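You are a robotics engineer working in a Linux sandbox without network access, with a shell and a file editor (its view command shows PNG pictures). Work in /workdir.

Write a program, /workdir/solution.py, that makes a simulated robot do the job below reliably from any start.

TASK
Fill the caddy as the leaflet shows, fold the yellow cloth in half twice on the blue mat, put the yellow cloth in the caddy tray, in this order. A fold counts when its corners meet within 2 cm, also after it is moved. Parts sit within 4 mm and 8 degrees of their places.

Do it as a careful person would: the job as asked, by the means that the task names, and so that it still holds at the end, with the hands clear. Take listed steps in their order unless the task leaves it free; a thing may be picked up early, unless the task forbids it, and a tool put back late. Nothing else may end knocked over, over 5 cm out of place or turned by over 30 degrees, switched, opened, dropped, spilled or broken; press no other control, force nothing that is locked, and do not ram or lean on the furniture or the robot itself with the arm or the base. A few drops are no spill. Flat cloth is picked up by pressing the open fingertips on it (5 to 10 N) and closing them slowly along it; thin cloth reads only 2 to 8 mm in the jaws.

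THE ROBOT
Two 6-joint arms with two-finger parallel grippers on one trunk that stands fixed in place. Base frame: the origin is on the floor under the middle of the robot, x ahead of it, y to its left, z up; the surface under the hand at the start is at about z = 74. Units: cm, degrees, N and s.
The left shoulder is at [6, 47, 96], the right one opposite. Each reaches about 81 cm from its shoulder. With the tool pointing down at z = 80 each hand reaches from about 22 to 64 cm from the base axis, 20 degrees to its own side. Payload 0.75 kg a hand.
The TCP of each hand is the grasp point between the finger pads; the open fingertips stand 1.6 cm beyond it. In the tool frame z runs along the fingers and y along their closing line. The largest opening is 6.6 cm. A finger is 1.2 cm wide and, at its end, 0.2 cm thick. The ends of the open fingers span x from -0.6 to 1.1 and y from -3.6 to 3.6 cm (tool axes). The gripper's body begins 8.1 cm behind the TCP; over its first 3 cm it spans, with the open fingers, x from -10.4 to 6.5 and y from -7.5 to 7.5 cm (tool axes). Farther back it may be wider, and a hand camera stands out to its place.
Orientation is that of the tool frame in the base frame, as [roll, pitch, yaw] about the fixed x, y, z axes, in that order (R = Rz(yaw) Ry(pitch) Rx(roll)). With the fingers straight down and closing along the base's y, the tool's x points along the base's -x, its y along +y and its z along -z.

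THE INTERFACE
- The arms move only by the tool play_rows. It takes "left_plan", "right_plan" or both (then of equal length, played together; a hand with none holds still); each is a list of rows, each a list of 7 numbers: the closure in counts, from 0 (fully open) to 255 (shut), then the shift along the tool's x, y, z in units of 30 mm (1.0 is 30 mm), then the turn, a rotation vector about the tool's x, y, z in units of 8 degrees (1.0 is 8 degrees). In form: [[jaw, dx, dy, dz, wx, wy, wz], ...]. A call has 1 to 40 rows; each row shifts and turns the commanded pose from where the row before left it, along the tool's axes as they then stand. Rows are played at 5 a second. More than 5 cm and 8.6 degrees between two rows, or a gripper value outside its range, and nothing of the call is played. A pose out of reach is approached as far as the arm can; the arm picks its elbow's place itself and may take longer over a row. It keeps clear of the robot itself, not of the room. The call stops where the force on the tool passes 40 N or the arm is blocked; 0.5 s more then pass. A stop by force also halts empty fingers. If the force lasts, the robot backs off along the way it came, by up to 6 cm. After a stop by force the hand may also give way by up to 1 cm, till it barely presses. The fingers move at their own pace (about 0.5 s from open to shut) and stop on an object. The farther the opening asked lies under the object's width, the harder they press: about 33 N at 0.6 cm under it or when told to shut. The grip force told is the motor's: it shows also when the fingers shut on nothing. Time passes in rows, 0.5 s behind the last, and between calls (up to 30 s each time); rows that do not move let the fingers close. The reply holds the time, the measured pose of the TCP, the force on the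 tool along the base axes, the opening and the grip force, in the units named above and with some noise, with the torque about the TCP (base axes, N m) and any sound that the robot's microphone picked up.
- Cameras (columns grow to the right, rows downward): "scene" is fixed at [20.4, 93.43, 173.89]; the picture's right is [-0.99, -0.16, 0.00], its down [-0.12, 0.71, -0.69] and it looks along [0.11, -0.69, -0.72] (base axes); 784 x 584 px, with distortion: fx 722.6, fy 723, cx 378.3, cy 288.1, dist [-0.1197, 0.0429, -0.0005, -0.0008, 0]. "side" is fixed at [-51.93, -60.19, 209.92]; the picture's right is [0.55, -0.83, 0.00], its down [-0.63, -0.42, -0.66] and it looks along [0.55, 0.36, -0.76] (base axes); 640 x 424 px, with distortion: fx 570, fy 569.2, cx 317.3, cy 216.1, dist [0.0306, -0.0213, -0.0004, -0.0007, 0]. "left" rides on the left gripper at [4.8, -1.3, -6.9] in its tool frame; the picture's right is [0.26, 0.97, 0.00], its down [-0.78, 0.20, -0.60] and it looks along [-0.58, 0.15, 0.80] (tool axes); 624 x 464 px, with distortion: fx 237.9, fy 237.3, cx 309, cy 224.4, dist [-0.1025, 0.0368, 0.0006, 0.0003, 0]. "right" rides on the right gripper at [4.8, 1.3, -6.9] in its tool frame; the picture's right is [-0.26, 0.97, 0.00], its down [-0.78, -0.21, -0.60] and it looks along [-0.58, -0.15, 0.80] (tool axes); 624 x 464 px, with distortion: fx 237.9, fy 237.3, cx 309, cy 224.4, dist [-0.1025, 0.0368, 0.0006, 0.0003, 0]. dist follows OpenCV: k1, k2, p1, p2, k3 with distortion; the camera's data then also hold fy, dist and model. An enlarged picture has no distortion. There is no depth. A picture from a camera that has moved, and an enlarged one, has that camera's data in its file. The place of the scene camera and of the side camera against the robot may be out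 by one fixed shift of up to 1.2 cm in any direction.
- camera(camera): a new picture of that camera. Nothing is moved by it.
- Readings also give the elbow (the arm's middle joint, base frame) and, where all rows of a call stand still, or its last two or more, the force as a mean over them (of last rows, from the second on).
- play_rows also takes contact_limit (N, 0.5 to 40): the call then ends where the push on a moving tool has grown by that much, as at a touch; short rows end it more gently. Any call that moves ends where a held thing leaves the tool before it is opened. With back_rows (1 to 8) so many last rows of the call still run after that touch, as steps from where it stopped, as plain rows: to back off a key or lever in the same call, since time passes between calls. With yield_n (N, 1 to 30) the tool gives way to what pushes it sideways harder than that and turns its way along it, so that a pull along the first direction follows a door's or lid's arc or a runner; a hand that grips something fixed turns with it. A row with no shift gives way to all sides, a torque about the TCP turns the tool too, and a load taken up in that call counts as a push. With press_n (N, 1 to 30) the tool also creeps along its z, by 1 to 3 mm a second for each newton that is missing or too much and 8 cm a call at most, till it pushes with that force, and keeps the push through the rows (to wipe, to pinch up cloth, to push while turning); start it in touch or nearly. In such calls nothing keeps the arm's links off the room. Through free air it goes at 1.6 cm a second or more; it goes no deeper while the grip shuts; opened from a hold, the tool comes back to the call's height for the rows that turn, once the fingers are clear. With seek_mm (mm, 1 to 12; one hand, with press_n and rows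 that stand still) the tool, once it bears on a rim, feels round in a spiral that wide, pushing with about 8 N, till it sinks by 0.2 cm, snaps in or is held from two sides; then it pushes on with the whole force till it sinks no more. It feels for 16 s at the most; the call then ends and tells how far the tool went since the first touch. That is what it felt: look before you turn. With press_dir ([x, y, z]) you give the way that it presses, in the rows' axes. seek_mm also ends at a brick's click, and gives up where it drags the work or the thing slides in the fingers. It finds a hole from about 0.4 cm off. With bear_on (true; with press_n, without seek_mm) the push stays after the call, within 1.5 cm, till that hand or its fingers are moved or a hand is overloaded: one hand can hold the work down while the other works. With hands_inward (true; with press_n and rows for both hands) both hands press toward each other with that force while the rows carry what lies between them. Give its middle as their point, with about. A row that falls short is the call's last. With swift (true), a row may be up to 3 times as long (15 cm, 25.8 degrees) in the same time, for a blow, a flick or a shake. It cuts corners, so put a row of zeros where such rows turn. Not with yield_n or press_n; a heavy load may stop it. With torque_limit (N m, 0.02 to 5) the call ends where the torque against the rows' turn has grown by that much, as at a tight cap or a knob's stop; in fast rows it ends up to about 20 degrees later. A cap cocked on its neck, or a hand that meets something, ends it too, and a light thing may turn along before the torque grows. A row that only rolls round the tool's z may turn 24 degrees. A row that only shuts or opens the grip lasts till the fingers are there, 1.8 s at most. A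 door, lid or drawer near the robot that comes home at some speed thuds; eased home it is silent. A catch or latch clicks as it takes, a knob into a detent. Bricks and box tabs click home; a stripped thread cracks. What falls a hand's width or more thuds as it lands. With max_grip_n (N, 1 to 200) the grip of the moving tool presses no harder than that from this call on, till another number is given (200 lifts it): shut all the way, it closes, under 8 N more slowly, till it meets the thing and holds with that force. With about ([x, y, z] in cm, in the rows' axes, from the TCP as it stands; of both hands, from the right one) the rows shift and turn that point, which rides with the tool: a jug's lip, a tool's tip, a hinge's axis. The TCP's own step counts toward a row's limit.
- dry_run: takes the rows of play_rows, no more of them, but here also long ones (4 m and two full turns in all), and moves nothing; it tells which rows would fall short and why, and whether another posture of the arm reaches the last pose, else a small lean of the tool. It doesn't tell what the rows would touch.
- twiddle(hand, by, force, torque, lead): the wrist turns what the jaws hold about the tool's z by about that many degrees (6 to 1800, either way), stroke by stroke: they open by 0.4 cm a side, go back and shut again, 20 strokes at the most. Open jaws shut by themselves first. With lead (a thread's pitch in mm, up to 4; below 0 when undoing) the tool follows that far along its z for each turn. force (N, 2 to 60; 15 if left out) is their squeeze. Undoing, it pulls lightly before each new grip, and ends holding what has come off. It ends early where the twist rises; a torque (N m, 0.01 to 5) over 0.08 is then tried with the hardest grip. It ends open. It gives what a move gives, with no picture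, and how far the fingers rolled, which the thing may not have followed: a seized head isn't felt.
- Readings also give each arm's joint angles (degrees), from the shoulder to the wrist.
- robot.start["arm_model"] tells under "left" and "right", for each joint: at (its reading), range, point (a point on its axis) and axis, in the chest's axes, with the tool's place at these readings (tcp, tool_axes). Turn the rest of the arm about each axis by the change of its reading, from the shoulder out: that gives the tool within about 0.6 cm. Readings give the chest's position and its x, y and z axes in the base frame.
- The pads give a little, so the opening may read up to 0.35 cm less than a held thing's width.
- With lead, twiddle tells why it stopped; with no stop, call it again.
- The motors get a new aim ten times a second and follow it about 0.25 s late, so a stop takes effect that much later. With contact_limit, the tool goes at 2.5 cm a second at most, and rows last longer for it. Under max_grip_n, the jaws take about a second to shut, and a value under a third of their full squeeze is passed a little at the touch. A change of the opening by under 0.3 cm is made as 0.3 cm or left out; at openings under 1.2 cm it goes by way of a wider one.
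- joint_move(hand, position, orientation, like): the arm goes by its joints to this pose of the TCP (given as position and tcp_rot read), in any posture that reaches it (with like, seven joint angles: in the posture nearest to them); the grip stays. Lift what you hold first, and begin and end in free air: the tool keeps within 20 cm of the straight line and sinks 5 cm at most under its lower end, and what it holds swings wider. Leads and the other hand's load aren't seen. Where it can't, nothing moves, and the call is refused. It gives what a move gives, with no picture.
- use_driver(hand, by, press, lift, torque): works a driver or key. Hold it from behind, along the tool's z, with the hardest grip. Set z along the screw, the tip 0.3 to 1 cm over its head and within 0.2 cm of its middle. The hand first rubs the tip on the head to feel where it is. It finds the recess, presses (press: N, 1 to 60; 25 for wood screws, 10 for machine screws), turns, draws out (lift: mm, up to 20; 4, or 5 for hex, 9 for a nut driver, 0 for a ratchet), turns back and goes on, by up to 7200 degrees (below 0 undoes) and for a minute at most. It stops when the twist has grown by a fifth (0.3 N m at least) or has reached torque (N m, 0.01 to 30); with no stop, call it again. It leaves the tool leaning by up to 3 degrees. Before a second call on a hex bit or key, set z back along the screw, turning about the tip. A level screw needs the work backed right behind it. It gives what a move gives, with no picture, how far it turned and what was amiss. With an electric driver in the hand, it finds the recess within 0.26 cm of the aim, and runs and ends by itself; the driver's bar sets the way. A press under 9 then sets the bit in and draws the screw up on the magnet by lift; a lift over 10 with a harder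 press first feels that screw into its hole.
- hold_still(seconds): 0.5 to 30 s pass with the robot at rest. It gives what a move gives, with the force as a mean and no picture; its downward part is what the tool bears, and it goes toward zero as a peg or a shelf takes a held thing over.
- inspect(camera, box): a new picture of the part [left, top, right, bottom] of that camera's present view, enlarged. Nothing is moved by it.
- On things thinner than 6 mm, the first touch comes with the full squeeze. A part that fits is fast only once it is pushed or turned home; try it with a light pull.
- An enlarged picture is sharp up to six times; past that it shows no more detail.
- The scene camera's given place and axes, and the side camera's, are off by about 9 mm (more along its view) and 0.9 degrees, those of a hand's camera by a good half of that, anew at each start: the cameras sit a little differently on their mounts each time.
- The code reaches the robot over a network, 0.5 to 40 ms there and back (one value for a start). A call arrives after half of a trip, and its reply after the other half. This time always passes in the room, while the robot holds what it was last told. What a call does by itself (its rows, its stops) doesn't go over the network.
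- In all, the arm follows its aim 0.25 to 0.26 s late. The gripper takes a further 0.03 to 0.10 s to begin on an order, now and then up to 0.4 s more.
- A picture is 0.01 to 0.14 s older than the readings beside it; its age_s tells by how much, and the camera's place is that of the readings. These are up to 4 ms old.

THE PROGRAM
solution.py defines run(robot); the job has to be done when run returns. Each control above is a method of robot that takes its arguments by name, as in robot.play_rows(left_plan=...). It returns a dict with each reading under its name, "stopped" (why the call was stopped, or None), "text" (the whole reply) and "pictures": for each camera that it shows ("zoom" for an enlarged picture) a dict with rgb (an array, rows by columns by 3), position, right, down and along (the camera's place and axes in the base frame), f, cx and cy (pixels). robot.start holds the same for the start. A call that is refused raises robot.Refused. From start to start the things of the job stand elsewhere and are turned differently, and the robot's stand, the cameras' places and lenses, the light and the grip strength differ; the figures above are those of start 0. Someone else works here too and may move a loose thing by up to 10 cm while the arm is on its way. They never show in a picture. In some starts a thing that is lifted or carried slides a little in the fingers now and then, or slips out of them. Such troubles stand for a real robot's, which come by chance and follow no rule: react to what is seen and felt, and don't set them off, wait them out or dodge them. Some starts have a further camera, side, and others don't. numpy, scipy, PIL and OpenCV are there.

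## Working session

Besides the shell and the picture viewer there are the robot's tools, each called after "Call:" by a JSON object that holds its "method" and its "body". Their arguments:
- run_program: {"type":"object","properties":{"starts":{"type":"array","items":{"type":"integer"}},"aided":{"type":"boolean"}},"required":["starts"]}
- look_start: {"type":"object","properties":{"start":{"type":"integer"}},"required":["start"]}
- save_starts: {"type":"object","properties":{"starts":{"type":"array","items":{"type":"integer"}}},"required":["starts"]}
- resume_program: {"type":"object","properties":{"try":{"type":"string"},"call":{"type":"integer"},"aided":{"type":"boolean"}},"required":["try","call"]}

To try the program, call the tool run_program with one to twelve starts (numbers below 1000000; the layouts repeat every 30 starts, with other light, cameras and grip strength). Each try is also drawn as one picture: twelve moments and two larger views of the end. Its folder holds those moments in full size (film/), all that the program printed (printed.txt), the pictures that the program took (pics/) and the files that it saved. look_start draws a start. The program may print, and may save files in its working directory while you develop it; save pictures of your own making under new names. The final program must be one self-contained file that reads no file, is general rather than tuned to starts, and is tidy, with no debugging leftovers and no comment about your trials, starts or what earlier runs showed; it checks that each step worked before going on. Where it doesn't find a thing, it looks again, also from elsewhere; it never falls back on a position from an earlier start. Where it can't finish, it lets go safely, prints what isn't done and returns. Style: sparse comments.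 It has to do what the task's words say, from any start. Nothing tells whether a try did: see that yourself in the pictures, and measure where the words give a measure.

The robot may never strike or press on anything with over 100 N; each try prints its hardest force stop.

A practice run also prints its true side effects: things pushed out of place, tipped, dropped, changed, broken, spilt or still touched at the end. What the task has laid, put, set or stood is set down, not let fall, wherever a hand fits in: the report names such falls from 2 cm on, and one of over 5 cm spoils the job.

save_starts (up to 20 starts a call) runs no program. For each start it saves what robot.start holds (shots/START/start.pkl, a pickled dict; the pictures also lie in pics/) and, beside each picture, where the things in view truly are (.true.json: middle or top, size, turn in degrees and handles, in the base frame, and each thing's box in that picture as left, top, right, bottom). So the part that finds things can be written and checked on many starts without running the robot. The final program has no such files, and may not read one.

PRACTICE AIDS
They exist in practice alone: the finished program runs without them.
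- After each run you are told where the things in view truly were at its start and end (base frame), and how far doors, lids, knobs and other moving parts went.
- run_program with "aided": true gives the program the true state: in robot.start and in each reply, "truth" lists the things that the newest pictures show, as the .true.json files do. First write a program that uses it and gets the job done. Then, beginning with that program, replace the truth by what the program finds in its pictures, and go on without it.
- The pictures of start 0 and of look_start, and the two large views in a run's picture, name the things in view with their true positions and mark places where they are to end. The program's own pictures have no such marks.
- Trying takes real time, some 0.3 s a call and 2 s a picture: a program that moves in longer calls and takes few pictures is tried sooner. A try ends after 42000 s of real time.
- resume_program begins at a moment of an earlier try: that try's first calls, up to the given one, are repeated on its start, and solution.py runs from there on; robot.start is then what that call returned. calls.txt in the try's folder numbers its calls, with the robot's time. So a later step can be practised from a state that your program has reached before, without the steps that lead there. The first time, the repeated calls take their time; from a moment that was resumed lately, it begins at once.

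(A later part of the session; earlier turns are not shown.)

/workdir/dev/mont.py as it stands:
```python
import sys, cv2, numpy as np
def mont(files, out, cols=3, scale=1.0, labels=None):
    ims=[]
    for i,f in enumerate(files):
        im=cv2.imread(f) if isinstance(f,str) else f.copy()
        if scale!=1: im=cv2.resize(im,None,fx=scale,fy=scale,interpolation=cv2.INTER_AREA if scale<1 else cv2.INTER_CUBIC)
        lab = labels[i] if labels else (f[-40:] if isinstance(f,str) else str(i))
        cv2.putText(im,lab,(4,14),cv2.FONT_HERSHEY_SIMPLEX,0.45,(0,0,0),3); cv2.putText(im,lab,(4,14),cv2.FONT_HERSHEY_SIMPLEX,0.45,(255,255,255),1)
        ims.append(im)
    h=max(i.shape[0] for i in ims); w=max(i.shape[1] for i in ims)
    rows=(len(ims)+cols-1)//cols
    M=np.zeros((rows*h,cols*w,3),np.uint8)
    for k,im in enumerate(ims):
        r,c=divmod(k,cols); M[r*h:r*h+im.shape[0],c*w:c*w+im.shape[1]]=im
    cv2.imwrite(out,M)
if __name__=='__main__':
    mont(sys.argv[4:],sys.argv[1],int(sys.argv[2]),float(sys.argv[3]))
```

```bash
cd /workdir; ls -R runs/003_start2; cat runs/003_start2/calls.txt; python3 - <<'E'
import re
for l in open('runs/003_start2/printed.txt'):
    l=re.sub(r"'truth': \[.*","TRUTH",l)
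    print(l[:1500].rstrip())
E
```

```text
runs/003_start2:
calls.txt
film
film.png
pics
printed.txt
solution.py

runs/003_start2/film:
00_0s.png
01_0s.png
02_0s.png
03_6s.png
04_6s.png
05_6s.png
06_6s.png
07_6s.png
08_6s.png
09_6s.png
10_6s.png
11_6s.png

runs/003_start2/pics:
000_left.json
000_left.png
000_right.json
000_right.png
000_scene.json
000_scene.png
000_side.json
000_side.png
001_zoom.json
001_zoom.png
002_zoom.json
002_zoom.png
003_zoom.json
003_zoom.png
004_zoom.json
004_zoom.png
005_zoom.json
005_zoom.png
006_left.json
006_left.png
007_zoom.json
007_zoom.png
008_zoom.json
008_zoom.png
011_left.json
011_left.png
012_right.json
012_right.png
1 0.1 s inspect
2 0.1 s inspect
3 0.2 s inspect
4 0.2 s inspect
5 0.3 s inspect
6 0.3 s camera
7 0.4 s inspect
8 0.5 s inspect
9 1.6 s play_rows
10 3.2 s play_rows
11 3.2 s camera
12 3.3 s camera
13 3.3 s dry_run
14 3.4 s dry_run
15 4.4 s hold_still
16 5.7 s joint_move
['Refused', 'start']
{'stopped': None, 'text': '1.75 times; it has an f, cx and cy of its own', '1.75 times; it has an f, cx and cy of its own': '', TRUTH
  pic zoom {'position': array([ 20.23, -70.49, 145.91]), 'right': array([ 0.9549, -0.2969,  0.    ]), 'down': array([-0.1933, -0.6218, -0.7589]), 'along': array([ 0.2254,  0.7247, -0.6512]), 'f': 1144.4, 'cx': 17.2, 'cy': 362.3, 'age_s': 0.045, 'rgb': (585, 784, 3)}
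{'stopped': None, 'text': '4.06 times; it has an f, cx and cy of its own', '4.06 times; it has an f, cx and cy of its own': '', TRUTH
  pic zoom {'position': array([ 20.23, -70.49, 145.91]), 'right': array([ 0.9549, -0.2969,  0.    ]), 'down': array([-0.1933, -0.6218, -0.7589]), 'along': array([ 0.2254,  0.7247, -0.6512]), 'f': 2654.0, 'cx': -276.7, 'cy': 739.6, 'age_s': 0.038, 'rgb': (585, 784, 3)}
{'stopped': None, 'text': '2.34 times; it has an f, cx and cy of its own', '2.34 times; it has an f, cx and cy of its own': '', TRUTH
  pic zoom {'position': array([ 20.23, -70.49, 145.91]), 'right': array([ 0.9549, -0.2969,  0.    ]), 'down': array([-0.1933, -0.6218, -0.7589]), 'along': array([ 0.2254,  0.7247, -0.6512]), 'f': 1531.1, 'cx': -241.9, 'cy': 287.2, 'age_s': 0.022, 'rgb': (585, 784, 3)}
{'stopped': None, 'text': '2.37 times; it has an f, cx and cy of its own', '2.37 times; it has an f, cx and cy of its own': '', TRUTH
  pic zoom {'position': array([ 20.23, -70.49, 145.91]), 'right': array([ 0.9549, -0.2969,  0.    ]), 'down': array([-0.1933, -0.6218, -0.7589]), 'along': array([ 0.2254,  0.7247, -0.6512]), 'f': 1551.8, 'cx': 387.3, 'cy': -28.5, 'age_s': 0.039, 'rgb': (585, 784, 3)}
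{'stopped': None, 'text': '5.54 times; it has an f, cx and cy of its own', '5.54 times; it has an f, cx and cy of its own': '', TRUTH
  pic zoom {'position': array([ 20.23, -70.49, 145.91]), 'right': array([ 0.9549, -0.2969,  0.    ]), 'down': array([-0.1933, -0.6218, -0.7589]), 'along': array([ 0.2254,  0.7247, -0.6512]), 'f': 3622.2, 'cx': 717.1, 'cy': 546.4, 'age_s': 0.022, 'rgb': (585, 784, 3)}
{'stopped': None, 'text': 'taken', 'taken': '', TRUTH
  pic left {'position': array([ 30.26,   4.09, 108.35]), 'right': array([-0.2538,  0.9672,  0.0129]), 'down': array([0.7808, 0.197 , 0.593 ]), 'along': array([ 0.571 ,  0.1606, -0.8052]), 'f': 237.9, 'cx': 309.0, 'cy': 224.4, 'fy': 237.3, 'dist': array([-0.1025,  0.0368,  0.0006,  0.0003,  0.    ]), 'model': 'radial', 'age_s': 0.036, 'rgb': (464, 624, 3)}
{'stopped': None, 'text': '0.92 times; it has an f, cx and cy of its own', '0.92 times; it has an f, cx and cy of its own': '', TRUTH
  pic zoom {'position': array([ 30.26,   4.09, 108.35]), 'right': array([-0.2538,  0.9672,  0.0129]), 'down': array([0.7808, 0.197 , 0.5929]), 'along': array([ 0.5709,  0.1606, -0.8052]), 'f': 218.6, 'cx': 309.7, 'cy': 221.7, 'age_s': 0.029, 'rgb': (458, 624, 3)}
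{'stopped': None, 'text': '2.92 times; it has an f, cx and cy of its own', '2.92 times; it has an f, cx and cy of its own': '', TRUTH
  pic zoom {'position': array([ 30.26,   4.09, 108.35]), 'right': array([-0.2538,  0.9672,  0.0129]), 'down': array([0.7808, 0.197 , 0.5929]), 'along': array([ 0.5709,  0.1606, -0.8052]), 'f': 694.1, 'cx': 184.5, 'cy': 289.6, 'age_s': 0.046, 'rgb': (458, 624, 3)}
{'stopped': None, 'text': "time: 1.6\nleft_position: [35.05, 5.42, 101.34]\nleft_tcp_rot: [179.3, -0.4, -180.0]\nleft_force: [-3.2, 3.5, -3.4]\nleft_mean force: [-2.51, 3.59, -2.38]\nleft_torque: [-0.12, -0.15, -0.01]\nleft_finger_gap: 6.59\nleft_grasp_force: 0.0\nleft_joint angles: [55.1, 32.6, 0.0, 51.3, 0.0, 97.0, 55.0]\nleft_elbow: [18.08, 29.61, 118.12]\nright_position: [37.71, -25.03, 103.41]\nright_tcp_rot: [-179.7, -0.6, 179.9]\nright_force: [-1.9, 0.6, -0.5]\nright_mean force: [-0.76, 0.01, -0.25]\nright_torque: [-0.03, -0.04, -0.04]\nright_finger_gap: 6.59\nright_grasp_force: 0.0\nright_joint angles: [34.7, 5.6, 0.0, 88.0, 0.1, 87.0, 34.7]\nright_elbow: [13.29, -42.01, 125.32]\nleft joints allow a turn about the tool's z of: [230.0, -120.0]\nchest position: [-0.01, -0.02, 96.0]\nchest axes: [[1.0, 0.0, 0.0], [0.0, 1.0, 0.0], [0.0, 0.0, 1.0]]", 'time': 1.6, 'left_position': [35.05, 5.42, 101.34], 'left_tcp_rot': [179.3, -0.4, -180.0], 'left_force': [-3.2, 3.5, -3.4], 'left_mean force': [-2.51, 3.59, -2.38], 'left_torque': [-0.12, -0.15, -0.01], 'left_finger_gap': 6.59, 'left_grasp_force': 0.0, 'left_joint angles': [55.1, 32.6, 0.0, 51.3, 0.0, 97.0, 55.0], 'left_elbow': [18.08, 29.61, 118.12], 'right_position': [37.71, -25.03, 103.41], 'right_tcp_rot': [-179.7, -0.6, 179.9], 'right_force': [-1.9, 0.6, -0.5], 'right_mean force': [-0.76, 0.01, -0.25], 'right_torque': [-0.03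, -0.04, -0.04], 'right_finger_gap': 6.59, 'right_grasp_force': 0.0, 'right_joint angles': [34.7,
{'stopped': None, 'text': "time: 3.2\nleft_position: [35.05, 5.42, 101.33]\nleft_tcp_rot: [179.3, -0.4, -180.0]\nleft_force: [-2.6, 3.1, -1.8]\nleft_mean force: [-2.4, 3.16, -1.79]\nleft_torque: [-0.1, -0.17, 0.04]\nleft_finger_gap: 0.0\nleft_grasp_force: 16.2\nleft_joint angles: [55.1, 32.5, 0.0, 51.3, 0.0, 97.0, 55.0]\nleft_elbow: [18.08, 29.61, 118.12]\nright_position: [37.74, -24.97, 103.39]\nright_tcp_rot: [-179.8, -0.5, 179.9]\nright_force: [1.1, 1.9, -0.1]\nright_mean force: [1.52, 1.59, 1.2]\nright_torque: [-0.04, -0.09, 0.01]\nright_finger_gap: 0.0\nright_grasp_force: 16.9\nright_joint angles: [34.7, 5.6, 0.0, 88.0, 0.2, 86.9, 34.7]\nright_elbow: [13.29, -42.01, 125.32]\nleft joints allow a turn about the tool's z of: [230.0, -120.0]\nright joints allow a turn about the tool's z of: [140.0, -210.0]\nchest position: [-0.01, -0.02, 96.0]\nchest axes: [[1.0, 0.0, 0.0], [0.0, 1.0, 0.0], [0.0, 0.0, 1.0]]", 'time': 3.2, 'left_position': [35.05, 5.42, 101.33], 'left_tcp_rot': [179.3, -0.4, -180.0], 'left_force': [-2.6, 3.1, -1.8], 'left_mean force': [-2.4, 3.16, -1.79], 'left_torque': [-0.1, -0.17, 0.04], 'left_finger_gap': 0.0, 'left_grasp_force': 16.2, 'left_joint angles': [55.1, 32.5, 0.0, 51.3, 0.0, 97.0, 55.0], 'left_elbow': [18.08, 29.61, 118.12], 'right_position': [37.74, -24.97, 103.39], 'right_tcp_rot': [-179.8, -0.5, 179.9], 'right_force': [1.1, 1.9, -0.1], 'right_mean force': [1.52, 1.59, 1.2], 'right_torque': [-0.04, -0.09, 0.01], 'right_finger_gap': 0.0, 'right
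{'stopped': None, 'text': 'taken', 'taken': '', TRUTH
  pic left {'position': array([ 30.25,   4.08, 108.35]), 'right': array([-0.2538,  0.9672,  0.0128]), 'down': array([0.781 , 0.1971, 0.5927]), 'along': array([ 0.5707,  0.1604, -0.8054]), 'f': 237.9, 'cx': 309.0, 'cy': 224.4, 'fy': 237.3, 'dist': array([-0.1025,  0.0368,  0.0006,  0.0003,  0.    ]), 'model': 'radial', 'age_s': 0.041, 'rgb': (464, 624, 3)}
{'stopped': None, 'text': 'taken', 'taken': '', TRUTH
  pic right {'position': array([ 33.03, -23.69, 110.29]), 'right': array([ 0.2589,  0.9659, -0.0059]), 'down': array([ 0.7811, -0.2057,  0.5895]), 'along': array([ 0.5682, -0.1572, -0.8078]), 'f': 237.9, 'cx': 309.0, 'cy': 224.4, 'fy': 237.3, 'dist': array([-0.1025,  0.0368,  0.0006,  0.0003,  0.    ]), 'model': 'radial', 'age_s': 0.05, 'rgb': (464, 624, 3)}
{'stopped': None, 'text': 'left hand would fall short: row 1 (row 1: the arm is stretched; short by 53.3 cm and 0.0 degrees; no clear posture reaches the last pose from here)', 'left hand would fall short': 'row 1 (row 1: the arm is stretched; short by 53.3 cm and 0.0 degrees; no clear posture reaches the last pose from here)', TRUTH
{'stopped': None, 'text': 'every row is in reach', 'every row is in reach': '', TRUTH
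{'stopped': None, 'text': 'time: 4.4\nleft_position: [35.05, 5.42, 101.33]\nleft_tcp_rot: [179.3, -0.4, -180.0]\nleft_force: [-1.5, 2.1, -2.5]\nleft_mean force: [-2.3, 2.67, -1.76]\nleft_torque: [-0.06, -0.15, -0.02]\nleft_finger_gap: 0.0\nleft_grasp_force: 15.8\nleft_joint angles: [55.1, 32.5, 0.0, 51.3, 0.0, 97.0, 55.0]\nleft_elbow: [18.08, 29.61, 118.12]\nright_position: [37.74, -24.97, 103.39]\nright_tcp_rot: [-179.8, -0.5, 179.9]\nright_force: [1.7, 0.6, 1.0]\nright_mean force: [1.22, 1.45, 0.79]\nright_torque: [-0.01, -0.06, -0.01]\nright_finger_gap: 0.0\nright_grasp_force: 16.1\nright_joint angles: [34.7, 5.6, 0.0, 88.0, 0.2, 86.9, 34.7]\nright_elbow: [13.29, -42.01, 125.32]\nchest position: [-0.01, -0.02, 96.0]\nchest axes: [[1.0, 0.0, 0.0], [0.0, 1.0, 0.0], [0.0, 0.0, 1.0]]', 'time': 4.4, 'left_position': [35.05, 5.42, 101.33], 'left_tcp_rot': [179.3, -0.4, -180.0], 'left_force': [-1.5, 2.1, -2.5], 'left_mean force': [-2.3, 2.67, -1.76], 'left_torque': [-0.06, -0.15, -0.02], 'left_finger_gap': 0.0, 'left_grasp_force': 15.8, 'left_joint angles': [55.1, 32.5, 0.0, 51.3, 0.0, 97.0, 55.0], 'left_elbow': [18.08, 29.61, 118.12], 'right_position': [37.74, -24.97, 103.39], 'right_tcp_rot': [-179.8, -0.5, 179.9], 'right_force': [1.7, 0.6, 1.0], 'right_mean force': [1.22, 1.45, 0.79], 'right_torque': [-0.01, -0.06, -0.01], 'right_finger_gap': 0.0, 'right_grasp_force': 16.1, 'right_joint angles': [34.7, 5.6, 0.0, 88.0, 0.2, 86.9, 34.7], 'right_elbow': [13.29, -42.01, 125.32], '
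{'stopped': None, 'text': 'time: 5.7\nleft_position: [39.99, 19.86, 98.16]\nleft_tcp_rot: [178.5, -2.0, 179.9]\nleft_force: [10.3, -9.5, 1.6]\nleft_torque: [0.14, 0.18, 0.05]\nleft_finger_gap: 0.0\nleft_grasp_force: 16.1\nleft_joint angles: [38.6, 17.6, 0.0, 81.3, 0.1, 83.6, 38.4]\nleft_elbow: [17.51, 37.79, 122.81]\nright_position: [37.73, -24.97, 103.39]\nright_tcp_rot: [-179.8, -0.5, 179.9]\nright_force: [1.2, 1.3, 0.5]\nright_torque: [0.01, -0.09, -0.04]\nright_finger_gap: 0.0\nright_grasp_force: 16.5\nright_joint angles: [34.7, 5.6, 0.0, 88.0, 0.2, 86.9, 34.7]\nright_elbow: [13.29, -42.01, 125.32]\nchest position: [-0.01, -0.02, 96.0]\nchest axes: [[1.0, 0.0, 0.0], [0.0, 1.0, 0.0], [0.0, 0.0, 1.0]]', 'time': 5.7, 'left_position': [39.99, 19.86, 98.16], 'left_tcp_rot': [178.5, -2.0, 179.9], 'left_force': [10.3, -9.5, 1.6], 'left_torque': [0.14, 0.18, 0.05], 'left_finger_gap': 0.0, 'left_grasp_force': 16.1, 'left_joint angles': [38.6, 17.6, 0.0, 81.3, 0.1, 83.6, 38.4], 'left_elbow': [17.51, 37.79, 122.81], 'right_position': [37.73, -24.97, 103.39], 'right_tcp_rot': [-179.8, -0.5, 179.9], 'right_force': [1.2, 1.3, 0.5], 'right_torque': [0.01, -0.09, -0.04], 'right_finger_gap': 0.0, 'right_grasp_force': 16.5, 'right_joint angles': [34.7, 5.6, 0.0, 88.0, 0.2, 86.9, 34.7], 'right_elbow': [13.29, -42.01, 125.32], 'chest position': [-0.01, -0.02, 96.0], 'chest axes': [[1.0, 0.0, 0.0], [0.0, 1.0, 0.0], [0.0, 0.0, 1.0]], TRUTH
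```

```bash
cd /workdir; P=runs/003_start2/pics; python3 dev/mont.py view/a.png 2 1 $P/00{1,2,3,4}_zoom.png;  python3 dev/mont.py view/b.png 2 1 $P/005_zoom.png $P/006_left.png $P/008_zoom.png $P/011_left.png $P/012_right.png $P/000_right.png
```

```text
(no output)
```

View /workdir/view/a.png

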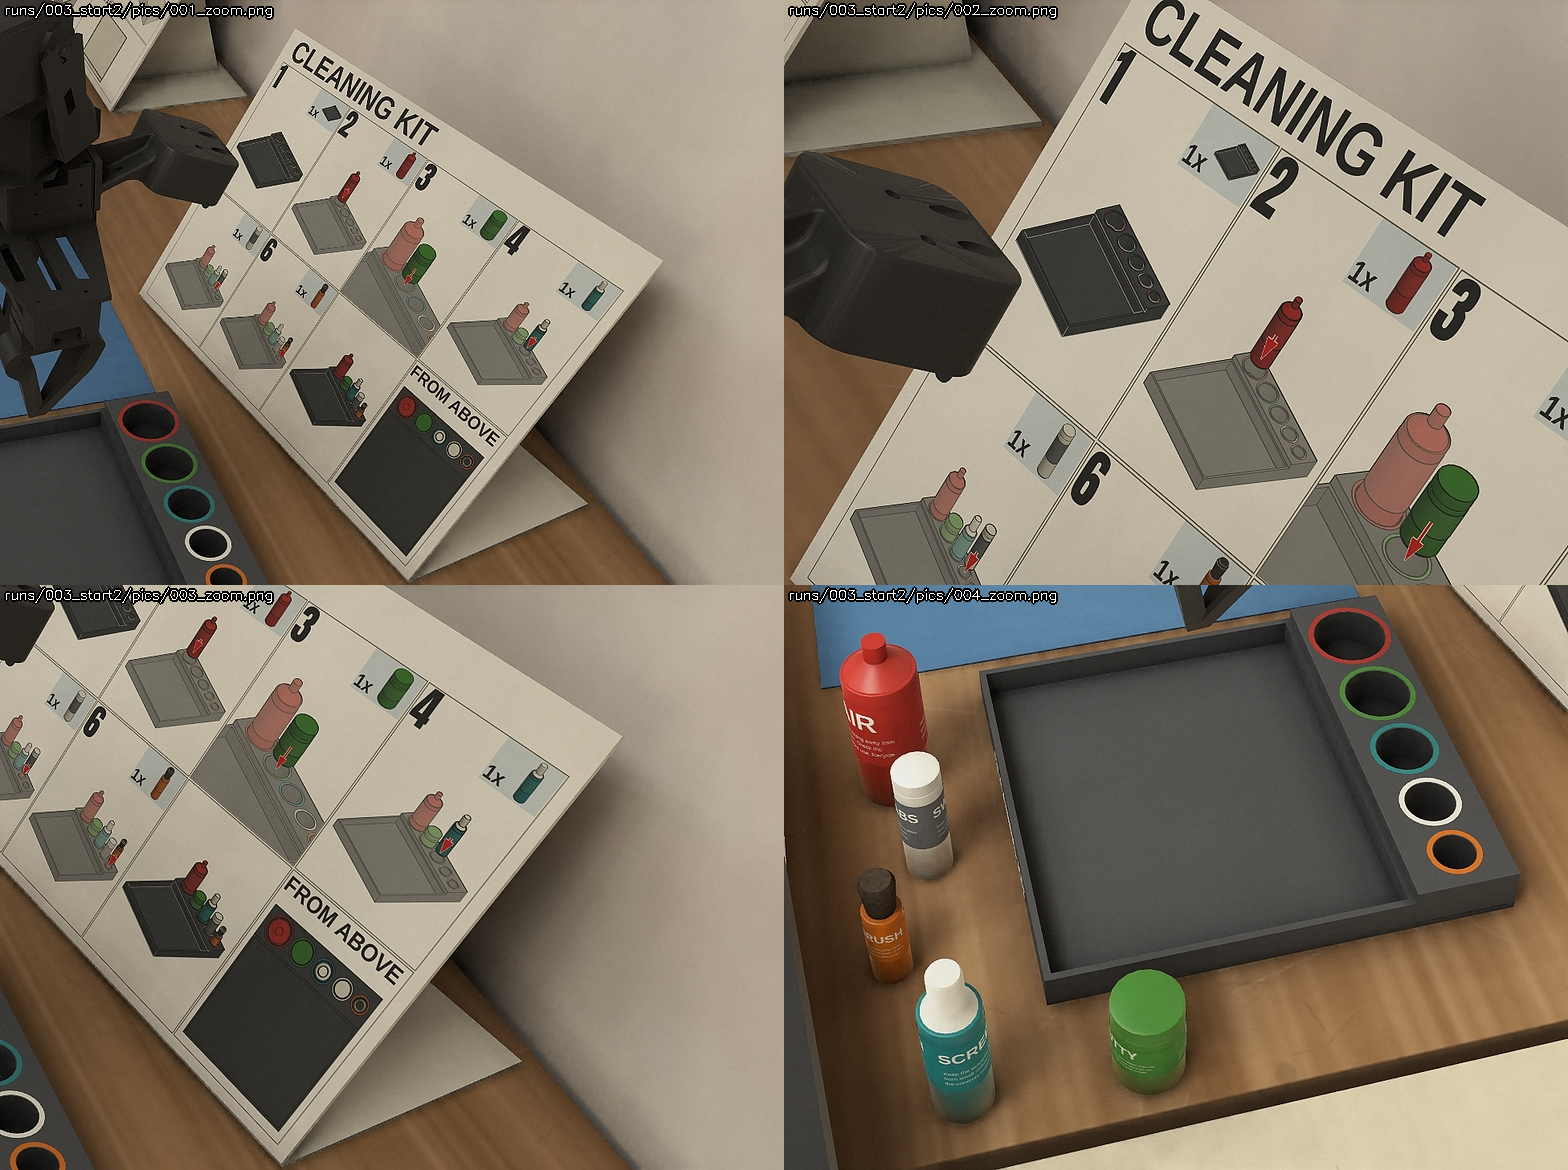

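View /workdir/view/b.png

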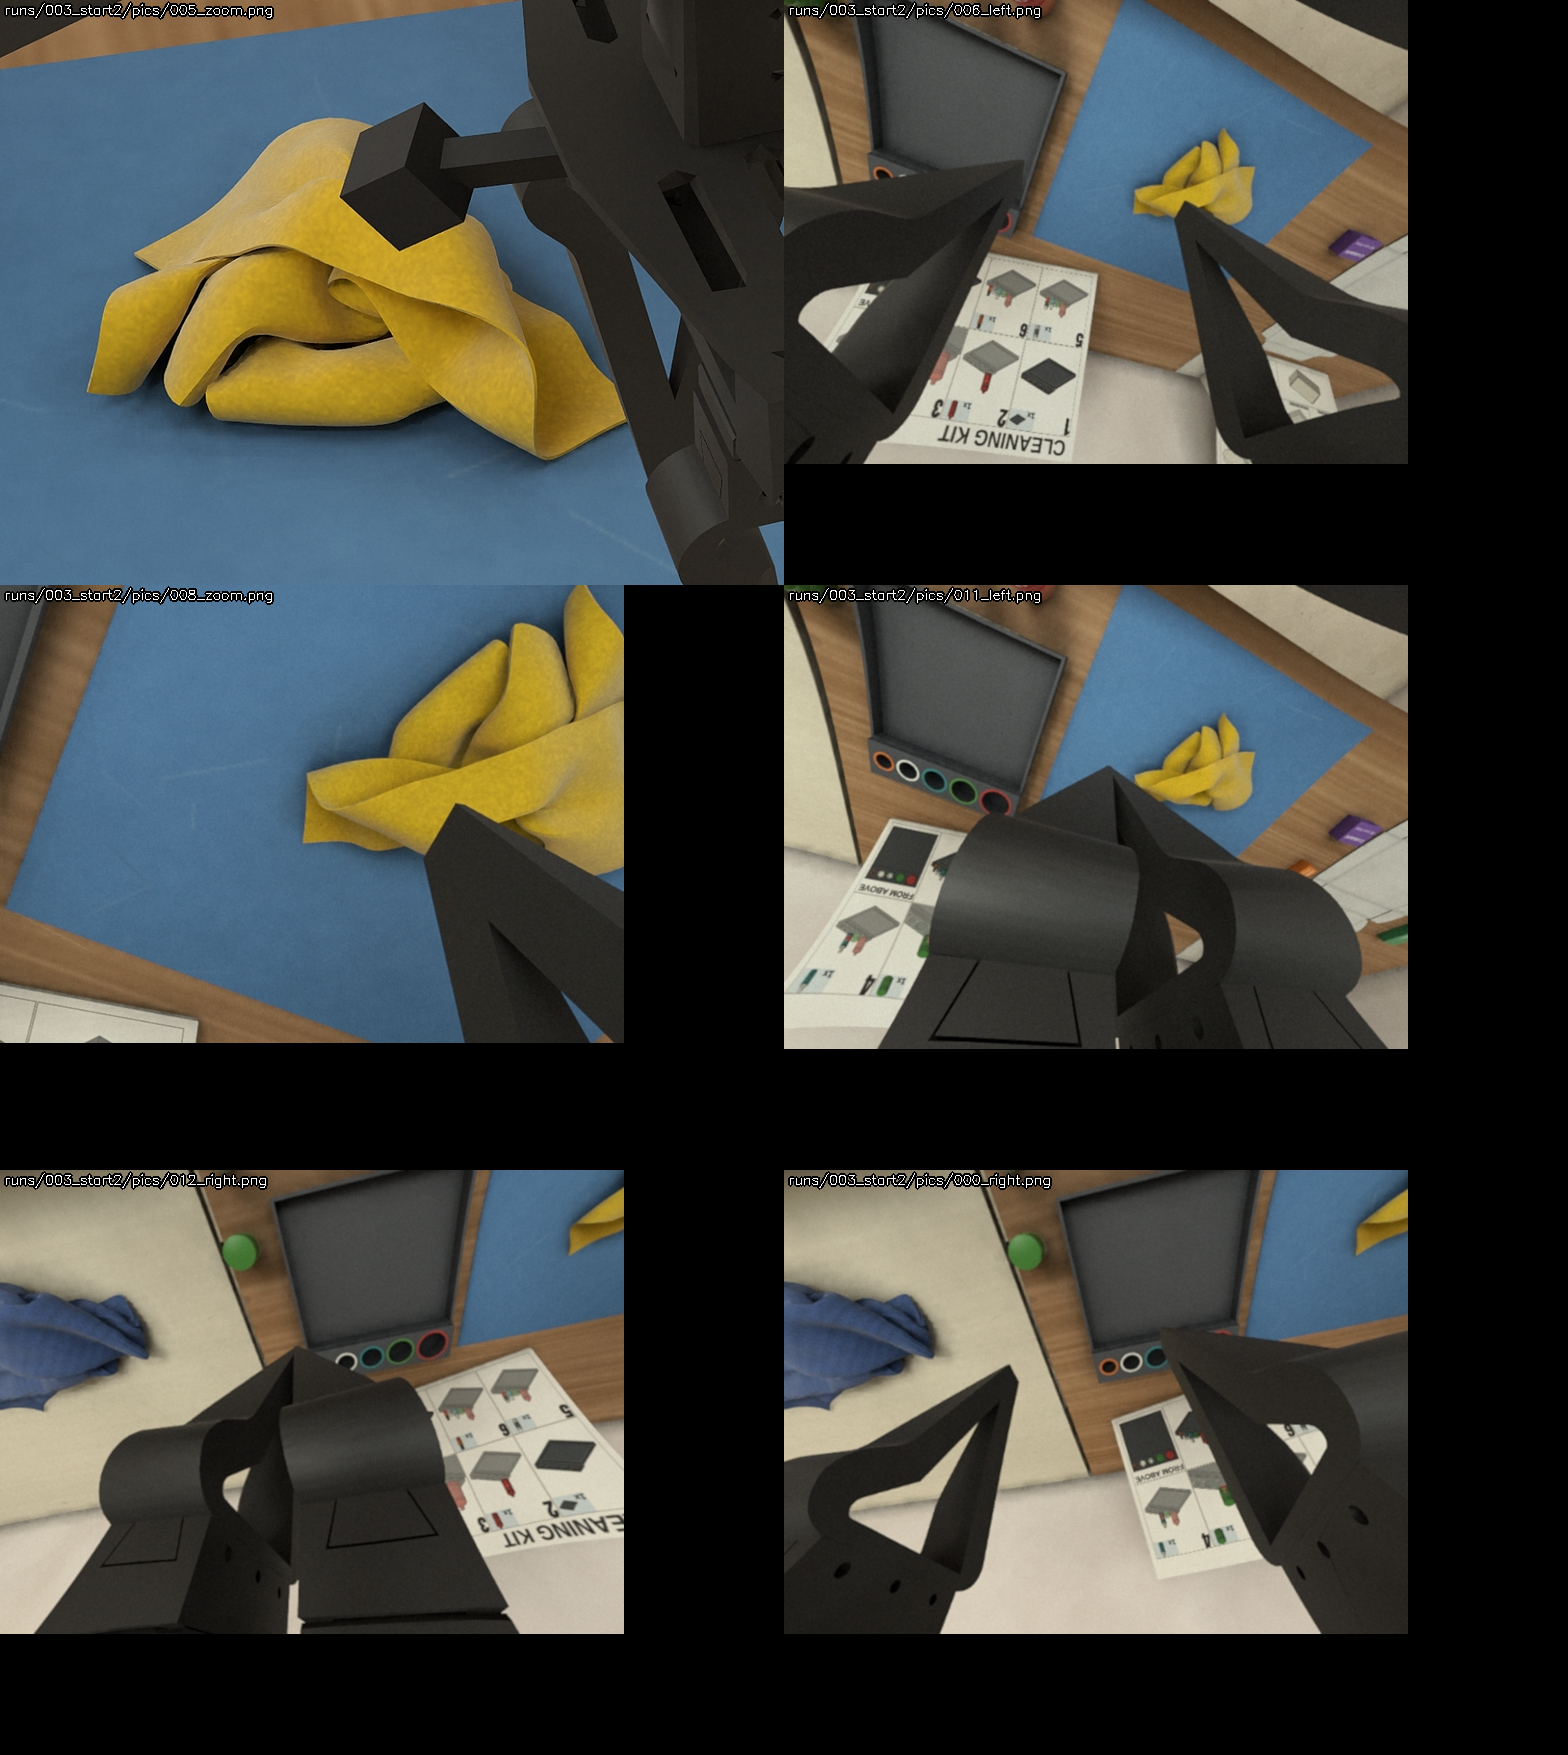

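```bash
cd /workdir; cat > dev/meas1.py <<'E'
import cv2, json, numpy as np
from scipy.optimize import least_squares
from scipy.spatial.transform import Rotation as Ro
P='runs/003_start2/pics/004_zoom'
im=cv2.imread(P+'.png'); c=json.load(open(P+'.json')); print(c)
R=np.array([c['right'],c['down'],c['along']]).T; p=np.array(c['position'])
def ray(u,v): 
    d=R@np.array([(u-c['cx'])/c['f'],(v-c['cy'])/c['f'],1]); return d
def hit(u,v,z):
    d=ray(u,v); return p+d*(z-p[2])/d[2]
# rectify at z=77
yaw=np.radians(-94); ex=np.array([np.cos(yaw),np.sin(yaw),0]); ey=np.array([-np.sin(yaw),np.cos(yaw),0])
s=30
U,V=np.meshgrid(np.arange(-17,17,1/s),np.arange(17,-17,-1/s))
W=np.array([43.9,-14,77])+U[...,None]*ex+V[...,None]*ey
Q=(W-p)@R
out=cv2.remap(im,(c['f']*Q[...,0]/Q[...,2]+c['cx']).astype('f4'),(c['f']*Q[...,1]/Q[...,2]+c['cy']).astype('f4'),cv2.INTER_CUBIC)
cv2.imwrite('view/a.png',cv2.convertScaleAbs(out,alpha=1.5))
lab=cv2.cvtColor(out,cv2.COLOR_BGR2LAB).astype(float)
m=((np.hypot(lab[...,1]-128,lab[...,2]-128)>12)|(lab[...,0]>150)).astype('u1')
cs,h=cv2.findContours(m,cv2.RETR_CCOMP,cv2.CHAIN_APPROX_NONE)
for k in cs:
    a=cv2.contourArea(k)
    if 2000<a<30000:
        (x,y),(w,hh),an=cv2.fitEllipse(k); print(round(x/s-17,2),round(17-y/s,2),round(w/s,2),round(hh/s,2))
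E
python3 dev/meas1.py
```

```text
{'position': [20.23, -70.49, 145.91], 'right': [0.9549, -0.2969, 0.0], 'down': [-0.1933, -0.6218, -0.7589], 'along': [0.2254, 0.7247, -0.6512], 'f': 1551.8, 'cx': 387.3, 'cy': -28.5, 'age_s': 0.039}
-14.41 4.55 2.65 10.48
8.05 8.34 3.18 3.22
8.07 8.34 2.36 2.4
4.3 8.3 3.56 3.59
4.3 8.3 2.97 3.0
0.06 8.25 4.08 4.11
0.06 8.25 3.41 3.47
-4.68 8.2 4.75 4.79
-4.67 8.19 3.91 3.99
-9.99 8.14 5.34 5.39
-9.99 8.14 4.45 4.56
```

View /workdir/view/a.png

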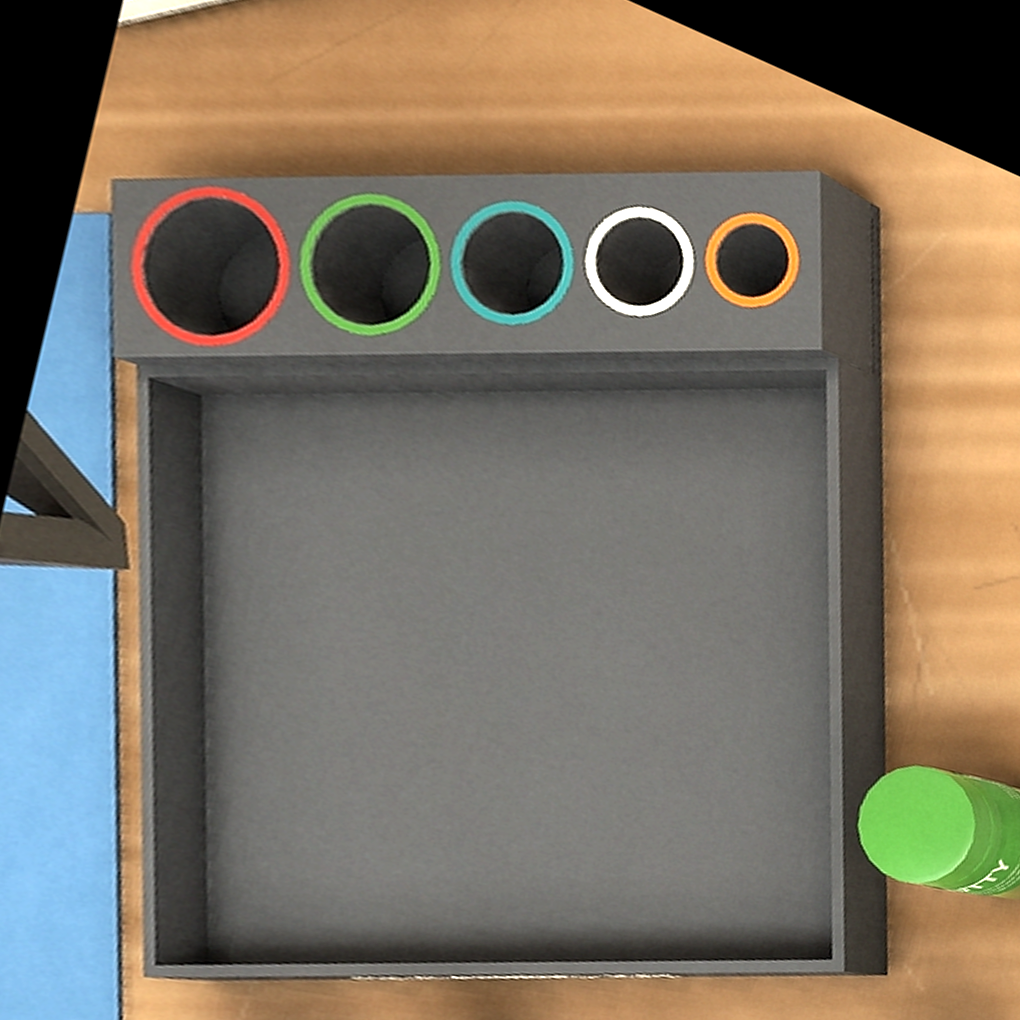

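```bash
cd /workdir; cat > dev/truth.py <<'E'
import json,pickle,numpy as np
def load(s):
    T={}
    for c in ['scene','left','right','side']:
        try:
            for t in json.load(open(f'/workdir/shots/{s}/pics/000_{c}.true.json'))['things']: T[t['name']]=t
        except Exception as e: pass
    return T
def start(s): return pickle.load(open(f'/workdir/shots/{s}/start.pkl','rb'))
NAMES=('air duster','putty pot','screen spray','swab tube','keyboard brush')
E
python3 - <<'E'
import sys; sys.path.insert(0,'dev')
from truth import *
np.set_printoptions(precision=1,suppress=True,linewidth=200)
for s in range(30):
    T=load(s); c=T['caddy']; y=np.radians(c['yaw']); ex=np.array([np.cos(y),np.sin(y)]); ey=np.array([-np.sin(y),np.cos(y)])
    W=np.array([np.array(c['centre'][:2])+u*ex+10.4*ey for u in (-8.6,-3.2,1.6,5.85,9.6)])
    I=np.array([T[n]['centre'][:2] for n in NAMES])
    m=np.array(T['blue mat']['top'][:2]); d=m-c['centre'][:2]
    print(s,'wR',np.linalg.norm(W-[6,-47],axis=1),'wL',np.linalg.norm(W-[6,47],axis=1)[:3],'iR',np.linalg.norm(I-[6,-47],axis=1).round(),'iL',np.linalg.norm(I-[6,47],axis=1)[:2].round(),'mat',np.array([d@ex,d@ey]),'matL/R',round(np.linalg.norm(m-[6,47])),round(np.linalg.norm(m-[6,-47])))
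for s in (4,6,17,24,26,29):
    T=load(s); c=T['caddy']; y=np.radians(c['yaw']); ex=np.array([np.cos(y),np.sin(y)]); ey=np.array([-np.sin(y),np.cos(y)])
    l=T['leaflet']; d=np.array(l['centre'][:2])-c['centre'][:2]; print(s,d@ex,d@ey,l['yaw']-c['yaw'],l['size'],l.get('foot_top_z'))
a=start(0)['arm_model']['left']; p=np.array(a['point']); print(np.linalg.norm(p[3]-p[1]),np.linalg.norm(p[5]-p[3]),np.linalg.norm(np.array(a['tcp'])-p[5]))
E
```

```text
0 wR [65.9 62.3 59.4 57.  55.1] wL [80.2 83.5 86.6] iR [49. 35. 44. 43. 28.] iL [59. 70.] mat [-34.9  -5.1] matL/R 53 78
1 wR [76.7 75.  73.8 73.  72.5] wL [81.5 85.8 89.8] iR [46. 41. 49. 48. 41.] iL [77. 89.] mat [-35.   -5.1] matL/R 51 77
2 wR [63.7 60.1 57.1 54.7 52.7] wL [72.2 76.  79.6] iR [45. 33. 26. 39. 31.] iL [57. 82.] mat [-35.1  -4.8] matL/R 44 77
3 wR [72.  69.3 67.2 65.5 64.3] wL [79.2 83.1 86.7] iR [48. 38. 32. 42. 40.] iL [64. 86.] mat [-34.9  -5.2] matL/R 50 79
4 wR [81.  77.6 74.8 72.5 70.6] wL [63.3 66.9 70.3] iR [59. 47. 42. 62. 51.] iL [48. 62.] mat [-35.   -5.3] matL/R 36 91
5 wR [75.4 73.6 72.3 71.4 70.9] wL [82.2 86.5 90.5] iR [46. 42. 42. 49. 44.] iL [75. 86.] mat [-35.1  -4.8] matL/R 52 77
6 wR [77.7 75.1 73.  71.3 70.1] wL [67.4 71.6 75.4] iR [55. 42. 39. 45. 51.] iL [52. 68.] mat [-35.   -5.3] matL/R 37 84
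7 wR [72.  70.  68.6 67.6 66.9] wL [77.3 81.7 85.8] iR [43. 35. 34. 48. 40.] iL [67. 82.] mat [-35.   -5.3] matL/R 47 75
8 wR [74.9 70.4 66.5 63.2 60.4] wL [64.4 67.  69.7] iR [63. 44. 43. 57. 52.] iL [42. 57.] mat [-35.   -4.9] matL/R 42 93
9 wR [66.2 62.3 59.1 56.5 54.3] wL [73.5 76.9 80.1] iR [40. 37. 34. 50. 32.] iL [62. 82.] mat [-35.1  -4.9] matL/R 47 81
10 wR [77.7 73.8 70.5 67.7 65.3] wL [68.7 71.7 74.5] iR [53. 47. 45. 64. 41.] iL [55. 59.] mat [-34.9  -5.1] matL/R 44 92
11 wR [76.9 73.5 70.7 68.5 66.6] wL [80.1 83.1 86.1] iR [40. 51. 58. 58. 43.] iL [79. 65.] mat [-35.   -4.8] matL/R 55 88
12 wR [80.  77.9 76.4 75.3 74.5] wL [78.9 83.  86.8] iR [52. 43. 49. 55. 47.] iL [65. 75.] mat [-35.1  -5.1] matL/R 49 82
13 wR [66.3 64.2 62.6 61.5 60.8] wL [77.7 82.2 86.3] iR [41. 31. 36. 44. 35.] iL [67. 82.] mat [-35.   -4.8] matL/R 47 71
14 wR [69.2 66.6 64.7 63.2 62.1] wL [71.3 75.7 79.8] iR [45. 49. 30. 32. 37.] iL [62. 54.] mat [-35.   -4.9] matL/R 41 76
15 wR [68.7 65.8 63.5 61.7 60.4] wL [73.6 77.7 81.5] iR [42. 29. 46. 50. 39.] iL [62. 77.] mat [-35.   -4.9] matL/R 44 77
16 wR [68.2 64.9 62.1 59.9 58.1] wL [80.2 83.6 86.8] iR [50. 41. 30. 49. 33.] iL [60. 66.] mat [-35.1  -4.9] matL/R 53 80
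17 wR [73.1 70.4 68.2 66.5 65.3] wL [72.8 76.9 80.7] iR [46. 33. 41. 53. 39.] iL [62. 81.] mat [-35.   -5.3] matL/R 43 80
18 wR [72.  69.  66.6 64.6 63.1] wL [71.9 75.9 79.5] iR [38. 39. 51. 45. 35.] iL [81. 71.] mat [-34.9  -4.8] matL/R 43 81
19 wR [77.9 76.1 74.7 73.8 73.1] wL [80.8 85.  88.9] iR [46. 51. 41. 47. 54.] iL [83. 68.] mat [-35.   -4.9] matL/R 51 80
20 wR [62.7 61.  60.  59.3 59. ] wL [89.4 93.8 97.8] iR [37. 29. 28. 40. 26.] iL [78. 85.] mat [-35.   -4.9] matL/R 59 65
21 wR [74.8 71.3 68.5 66.1 64.2] wL [67.6 71.3 74.7] iR [51. 42. 42. 37. 44.] iL [54. 65.] mat [-35.   -5.2] matL/R 40 86
22 wR [66.2 62.3 59.  56.3 54. ] wL [76.5 79.6 82.6] iR [46. 54. 30. 51. 34.] iL [57. 53.] mat [-35.   -4.9] matL/R 51 81
23 wR [64.5 62.5 61.  60.  59.3] wL [78.2 82.8 87. ] iR [43. 29. 30. 38. 36.] iL [63. 82.] mat [-35.   -4.9] matL/R 48 69
24 wR [67.6 64.2 61.4 59.1 57.2] wL [69.6 73.5 77.1] iR [46. 51. 36. 39. 35.] iL [58. 50.] mat [-35.   -5.1] matL/R 41 79
25 wR [70.  66.3 63.2 60.6 58.5] wL [76.1 79.3 82.3] iR [50. 35. 45. 54. 43.] iL [56. 71.] mat [-35.   -4.9] matL/R 50 83
26 wR [67.  63.1 59.9 57.2 55. ] wL [78.8 81.8 84.7] iR [46. 39. 31. 53. 54.] iL [61. 66.] mat [-34.9  -5.3] matL/R 53 81
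27 wR [71.4 68.5 66.1 64.2 62.7] wL [68.9 73.1 76.9] iR [46. 34. 37. 53. 44.] iL [59. 74.] mat [-35.   -4.7] matL/R 40 80
28 wR [79.1 75.2 71.9 69.1 66.8] wL [78.8 81.3 83.7] iR [62. 42. 43. 55. 53.] iL [55. 66.] mat [-35.  -5.] matL/R 56 93
29 wR [69.6 67.  65.  63.5 62.3] wL [68.2 72.7 76.8] iR [44. 38. 34. 38. 41.] iL [61. 70.] mat [-35.   -5.3] matL/R 38 76
4 -6.162135543994166 29.444151975179107 7.0 [42.0, 19.3, 26.5] [74.0, 100.5]
6 -11.225042238435172 31.44977625906656 3.0 [42.0, 19.3, 26.5] [74.0, 100.5]
17 -17.107542268131244 29.16473894181299 5.0 [42.0, 19.3, 26.5] [74.0, 100.5]
24 -22.49386768320323 29.19701896856159 -12.0 [42.0, 19.3, 26.5] [74.0, 100.5]
26 -8.944843270876124 31.18717330665704 0.0 [42.0, 19.3, 26.5] [74.0, 100.5]
29 -16.83918192707354 29.75049498793121 9.0 [42.0, 19.3, 26.5] [74.0, 100.5]
30.58306230579273 29.996376447831157 19.97205297409357
```

```bash
cd /workdir; cat > dev/lib0.py <<'E'
import numpy as np, time, cv2, pickle
from scipy.spatial.transform import Rotation as Ro
np.set_printoptions(precision=2,suppress=True,linewidth=200)
def rpy(a): return Ro.from_euler('xyz',a,degrees=True).as_matrix()
def down(yaw=0,tilt=0,roll=0):
    return Ro.from_euler('z',yaw,degrees=True).as_matrix()@Ro.from_euler('y',-tilt,degrees=True).as_matrix()@np.diag([-1.,1,-1])@Ro.from_euler('z',roll,degrees=True).as_matrix()
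class Arm:
    def __init__(s,robot,name):
        s.robot=robot; s.name=name; s.r=robot.start; s.sync(); s.jaw=0 if s.r[name+'_finger_gap']>3 else 255
    def sync(s):
        s.p,s.R=s.read()
    def read(s):
        return np.array(s.r[s.name+'_position']),rpy(s.r[s.name+'_tcp_rot'])
    def rows(s,p,R=None,step=3.,turn=7.,n=None,jaw=None):
        R=s.R if R is None else R; p=np.array(p,float)
        w=Ro.from_matrix(s.R.T@R).as_rotvec(); d=p-s.p
        n=n or max(1,int(np.ceil(max(np.linalg.norm(d)/step,np.degrees(np.linalg.norm(w))/turn))))
        out=[]; j0=s.jaw; j1=j0 if jaw is None else jaw
        for i in range(n):
            out.append([float(j0+(j1-j0)*(i+1)/n),*map(float,s.R.T@d/n/3),*map(float,np.degrees(w)/n/8)])
            s.R=s.R@Ro.from_rotvec(w/n).as_matrix()
        s.p=p; s.jaw=j1
        return out
    def still(s,n): return [[float(s.jaw),0,0,0,0,0,0]]*n
    def play(s,rows,**k):
        for i in range(0,len(rows),40):
            s.r=s.robot.play_rows(**{s.name+'_plan':rows[i:i+40]},**k)
            if s.r['stopped']: print('STOP',s.r['stopped']); break
        return s.r
    def go(s,p,R=None,step=3.,turn=7.,n=None,jaw=None,wait=0,**k):
        return s.play(s.rows(p,R,step,turn,n,jaw)+s.still(wait),**k)
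    def rep(s,tag=''):
        p,R=s.read()
        print(tag,s.name,'t',s.r['time'],'cmd',s.p,'read',p,'d',p-s.p,'dr',np.degrees(Ro.from_matrix(R@s.R.T).as_rotvec()),'F',s.r[s.name+'_force'],'gap',s.r[s.name+'_finger_gap'],s.r[s.name+'_grasp_force'],'q',s.r[s.name+'_joint angles'])
def truth(r): return {t['name']:t for t in r['truth']}
E
cat > dev/e1.py <<'E'
def run(robot):
    L=Arm(robot,'left'); R=Arm(robot,'right'); T=truth(robot.start)
    t0=time.time()
    p0=R.p.copy()
    for d in ([0,0,3],[0,0,0],[0,0,3],[0,0,0],[3,0,0],[0,0,0],[0,3,0],[0,0,0]):
        R.go(p0+d); R.rep('mv')
    R.play(R.still(5)); R.rep('still')
    for i in range(8):
        R.go(R.p+[0,0.1,0]); R.rep('y+')
    for i in range(10):
        R.go(R.p+[0,-0.1,0]); R.rep('y-')
    for i in range(8):
        R.go(R.p+[0,0,0.2]); R.rep('z+')
    for i in range(12):
        R.go(R.p+[0,0,-0.2]); R.rep('z-')
    print('real',time.time()-t0); t0=time.time()
    c=np.array(T['yellow cloth']['centre'])
    L.go([c[0],c[1],88],down(0),wait=2); L.rep('above')
    robot.camera(camera='left')
    L.go([c[0],c[1],78],step=2); L.rep('low')
    r=L.play(L.still(10),press_n=6); L.rep('press'); print(r['text'])
    robot.camera(camera='left')
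    r=L.play(L.rows(L.p,n=10,jaw=255),press_n=6); L.rep('closed'); print(r['text'])
    print('real',time.time()-t0); t0=time.time()
    L.go(L.p+[0,0,15]); L.rep('up')
    robot.camera(camera='scene')
    L.go(L.p+[0,0,15],wait=5); L.rep('up')
    r=robot.camera(camera='scene'); print(truth(r)['yellow cloth'])
    robot.camera(camera='side');robot.camera(camera='left')
    R.go([30,-15,90],down(90,20),wait=2); R.rep('look')
    robot.camera(camera='right')
    print('real',time.time()-t0); t0=time.time()
E
cat dev/lib0.py dev/e1.py > solution.py
```

```text
(no output)
```

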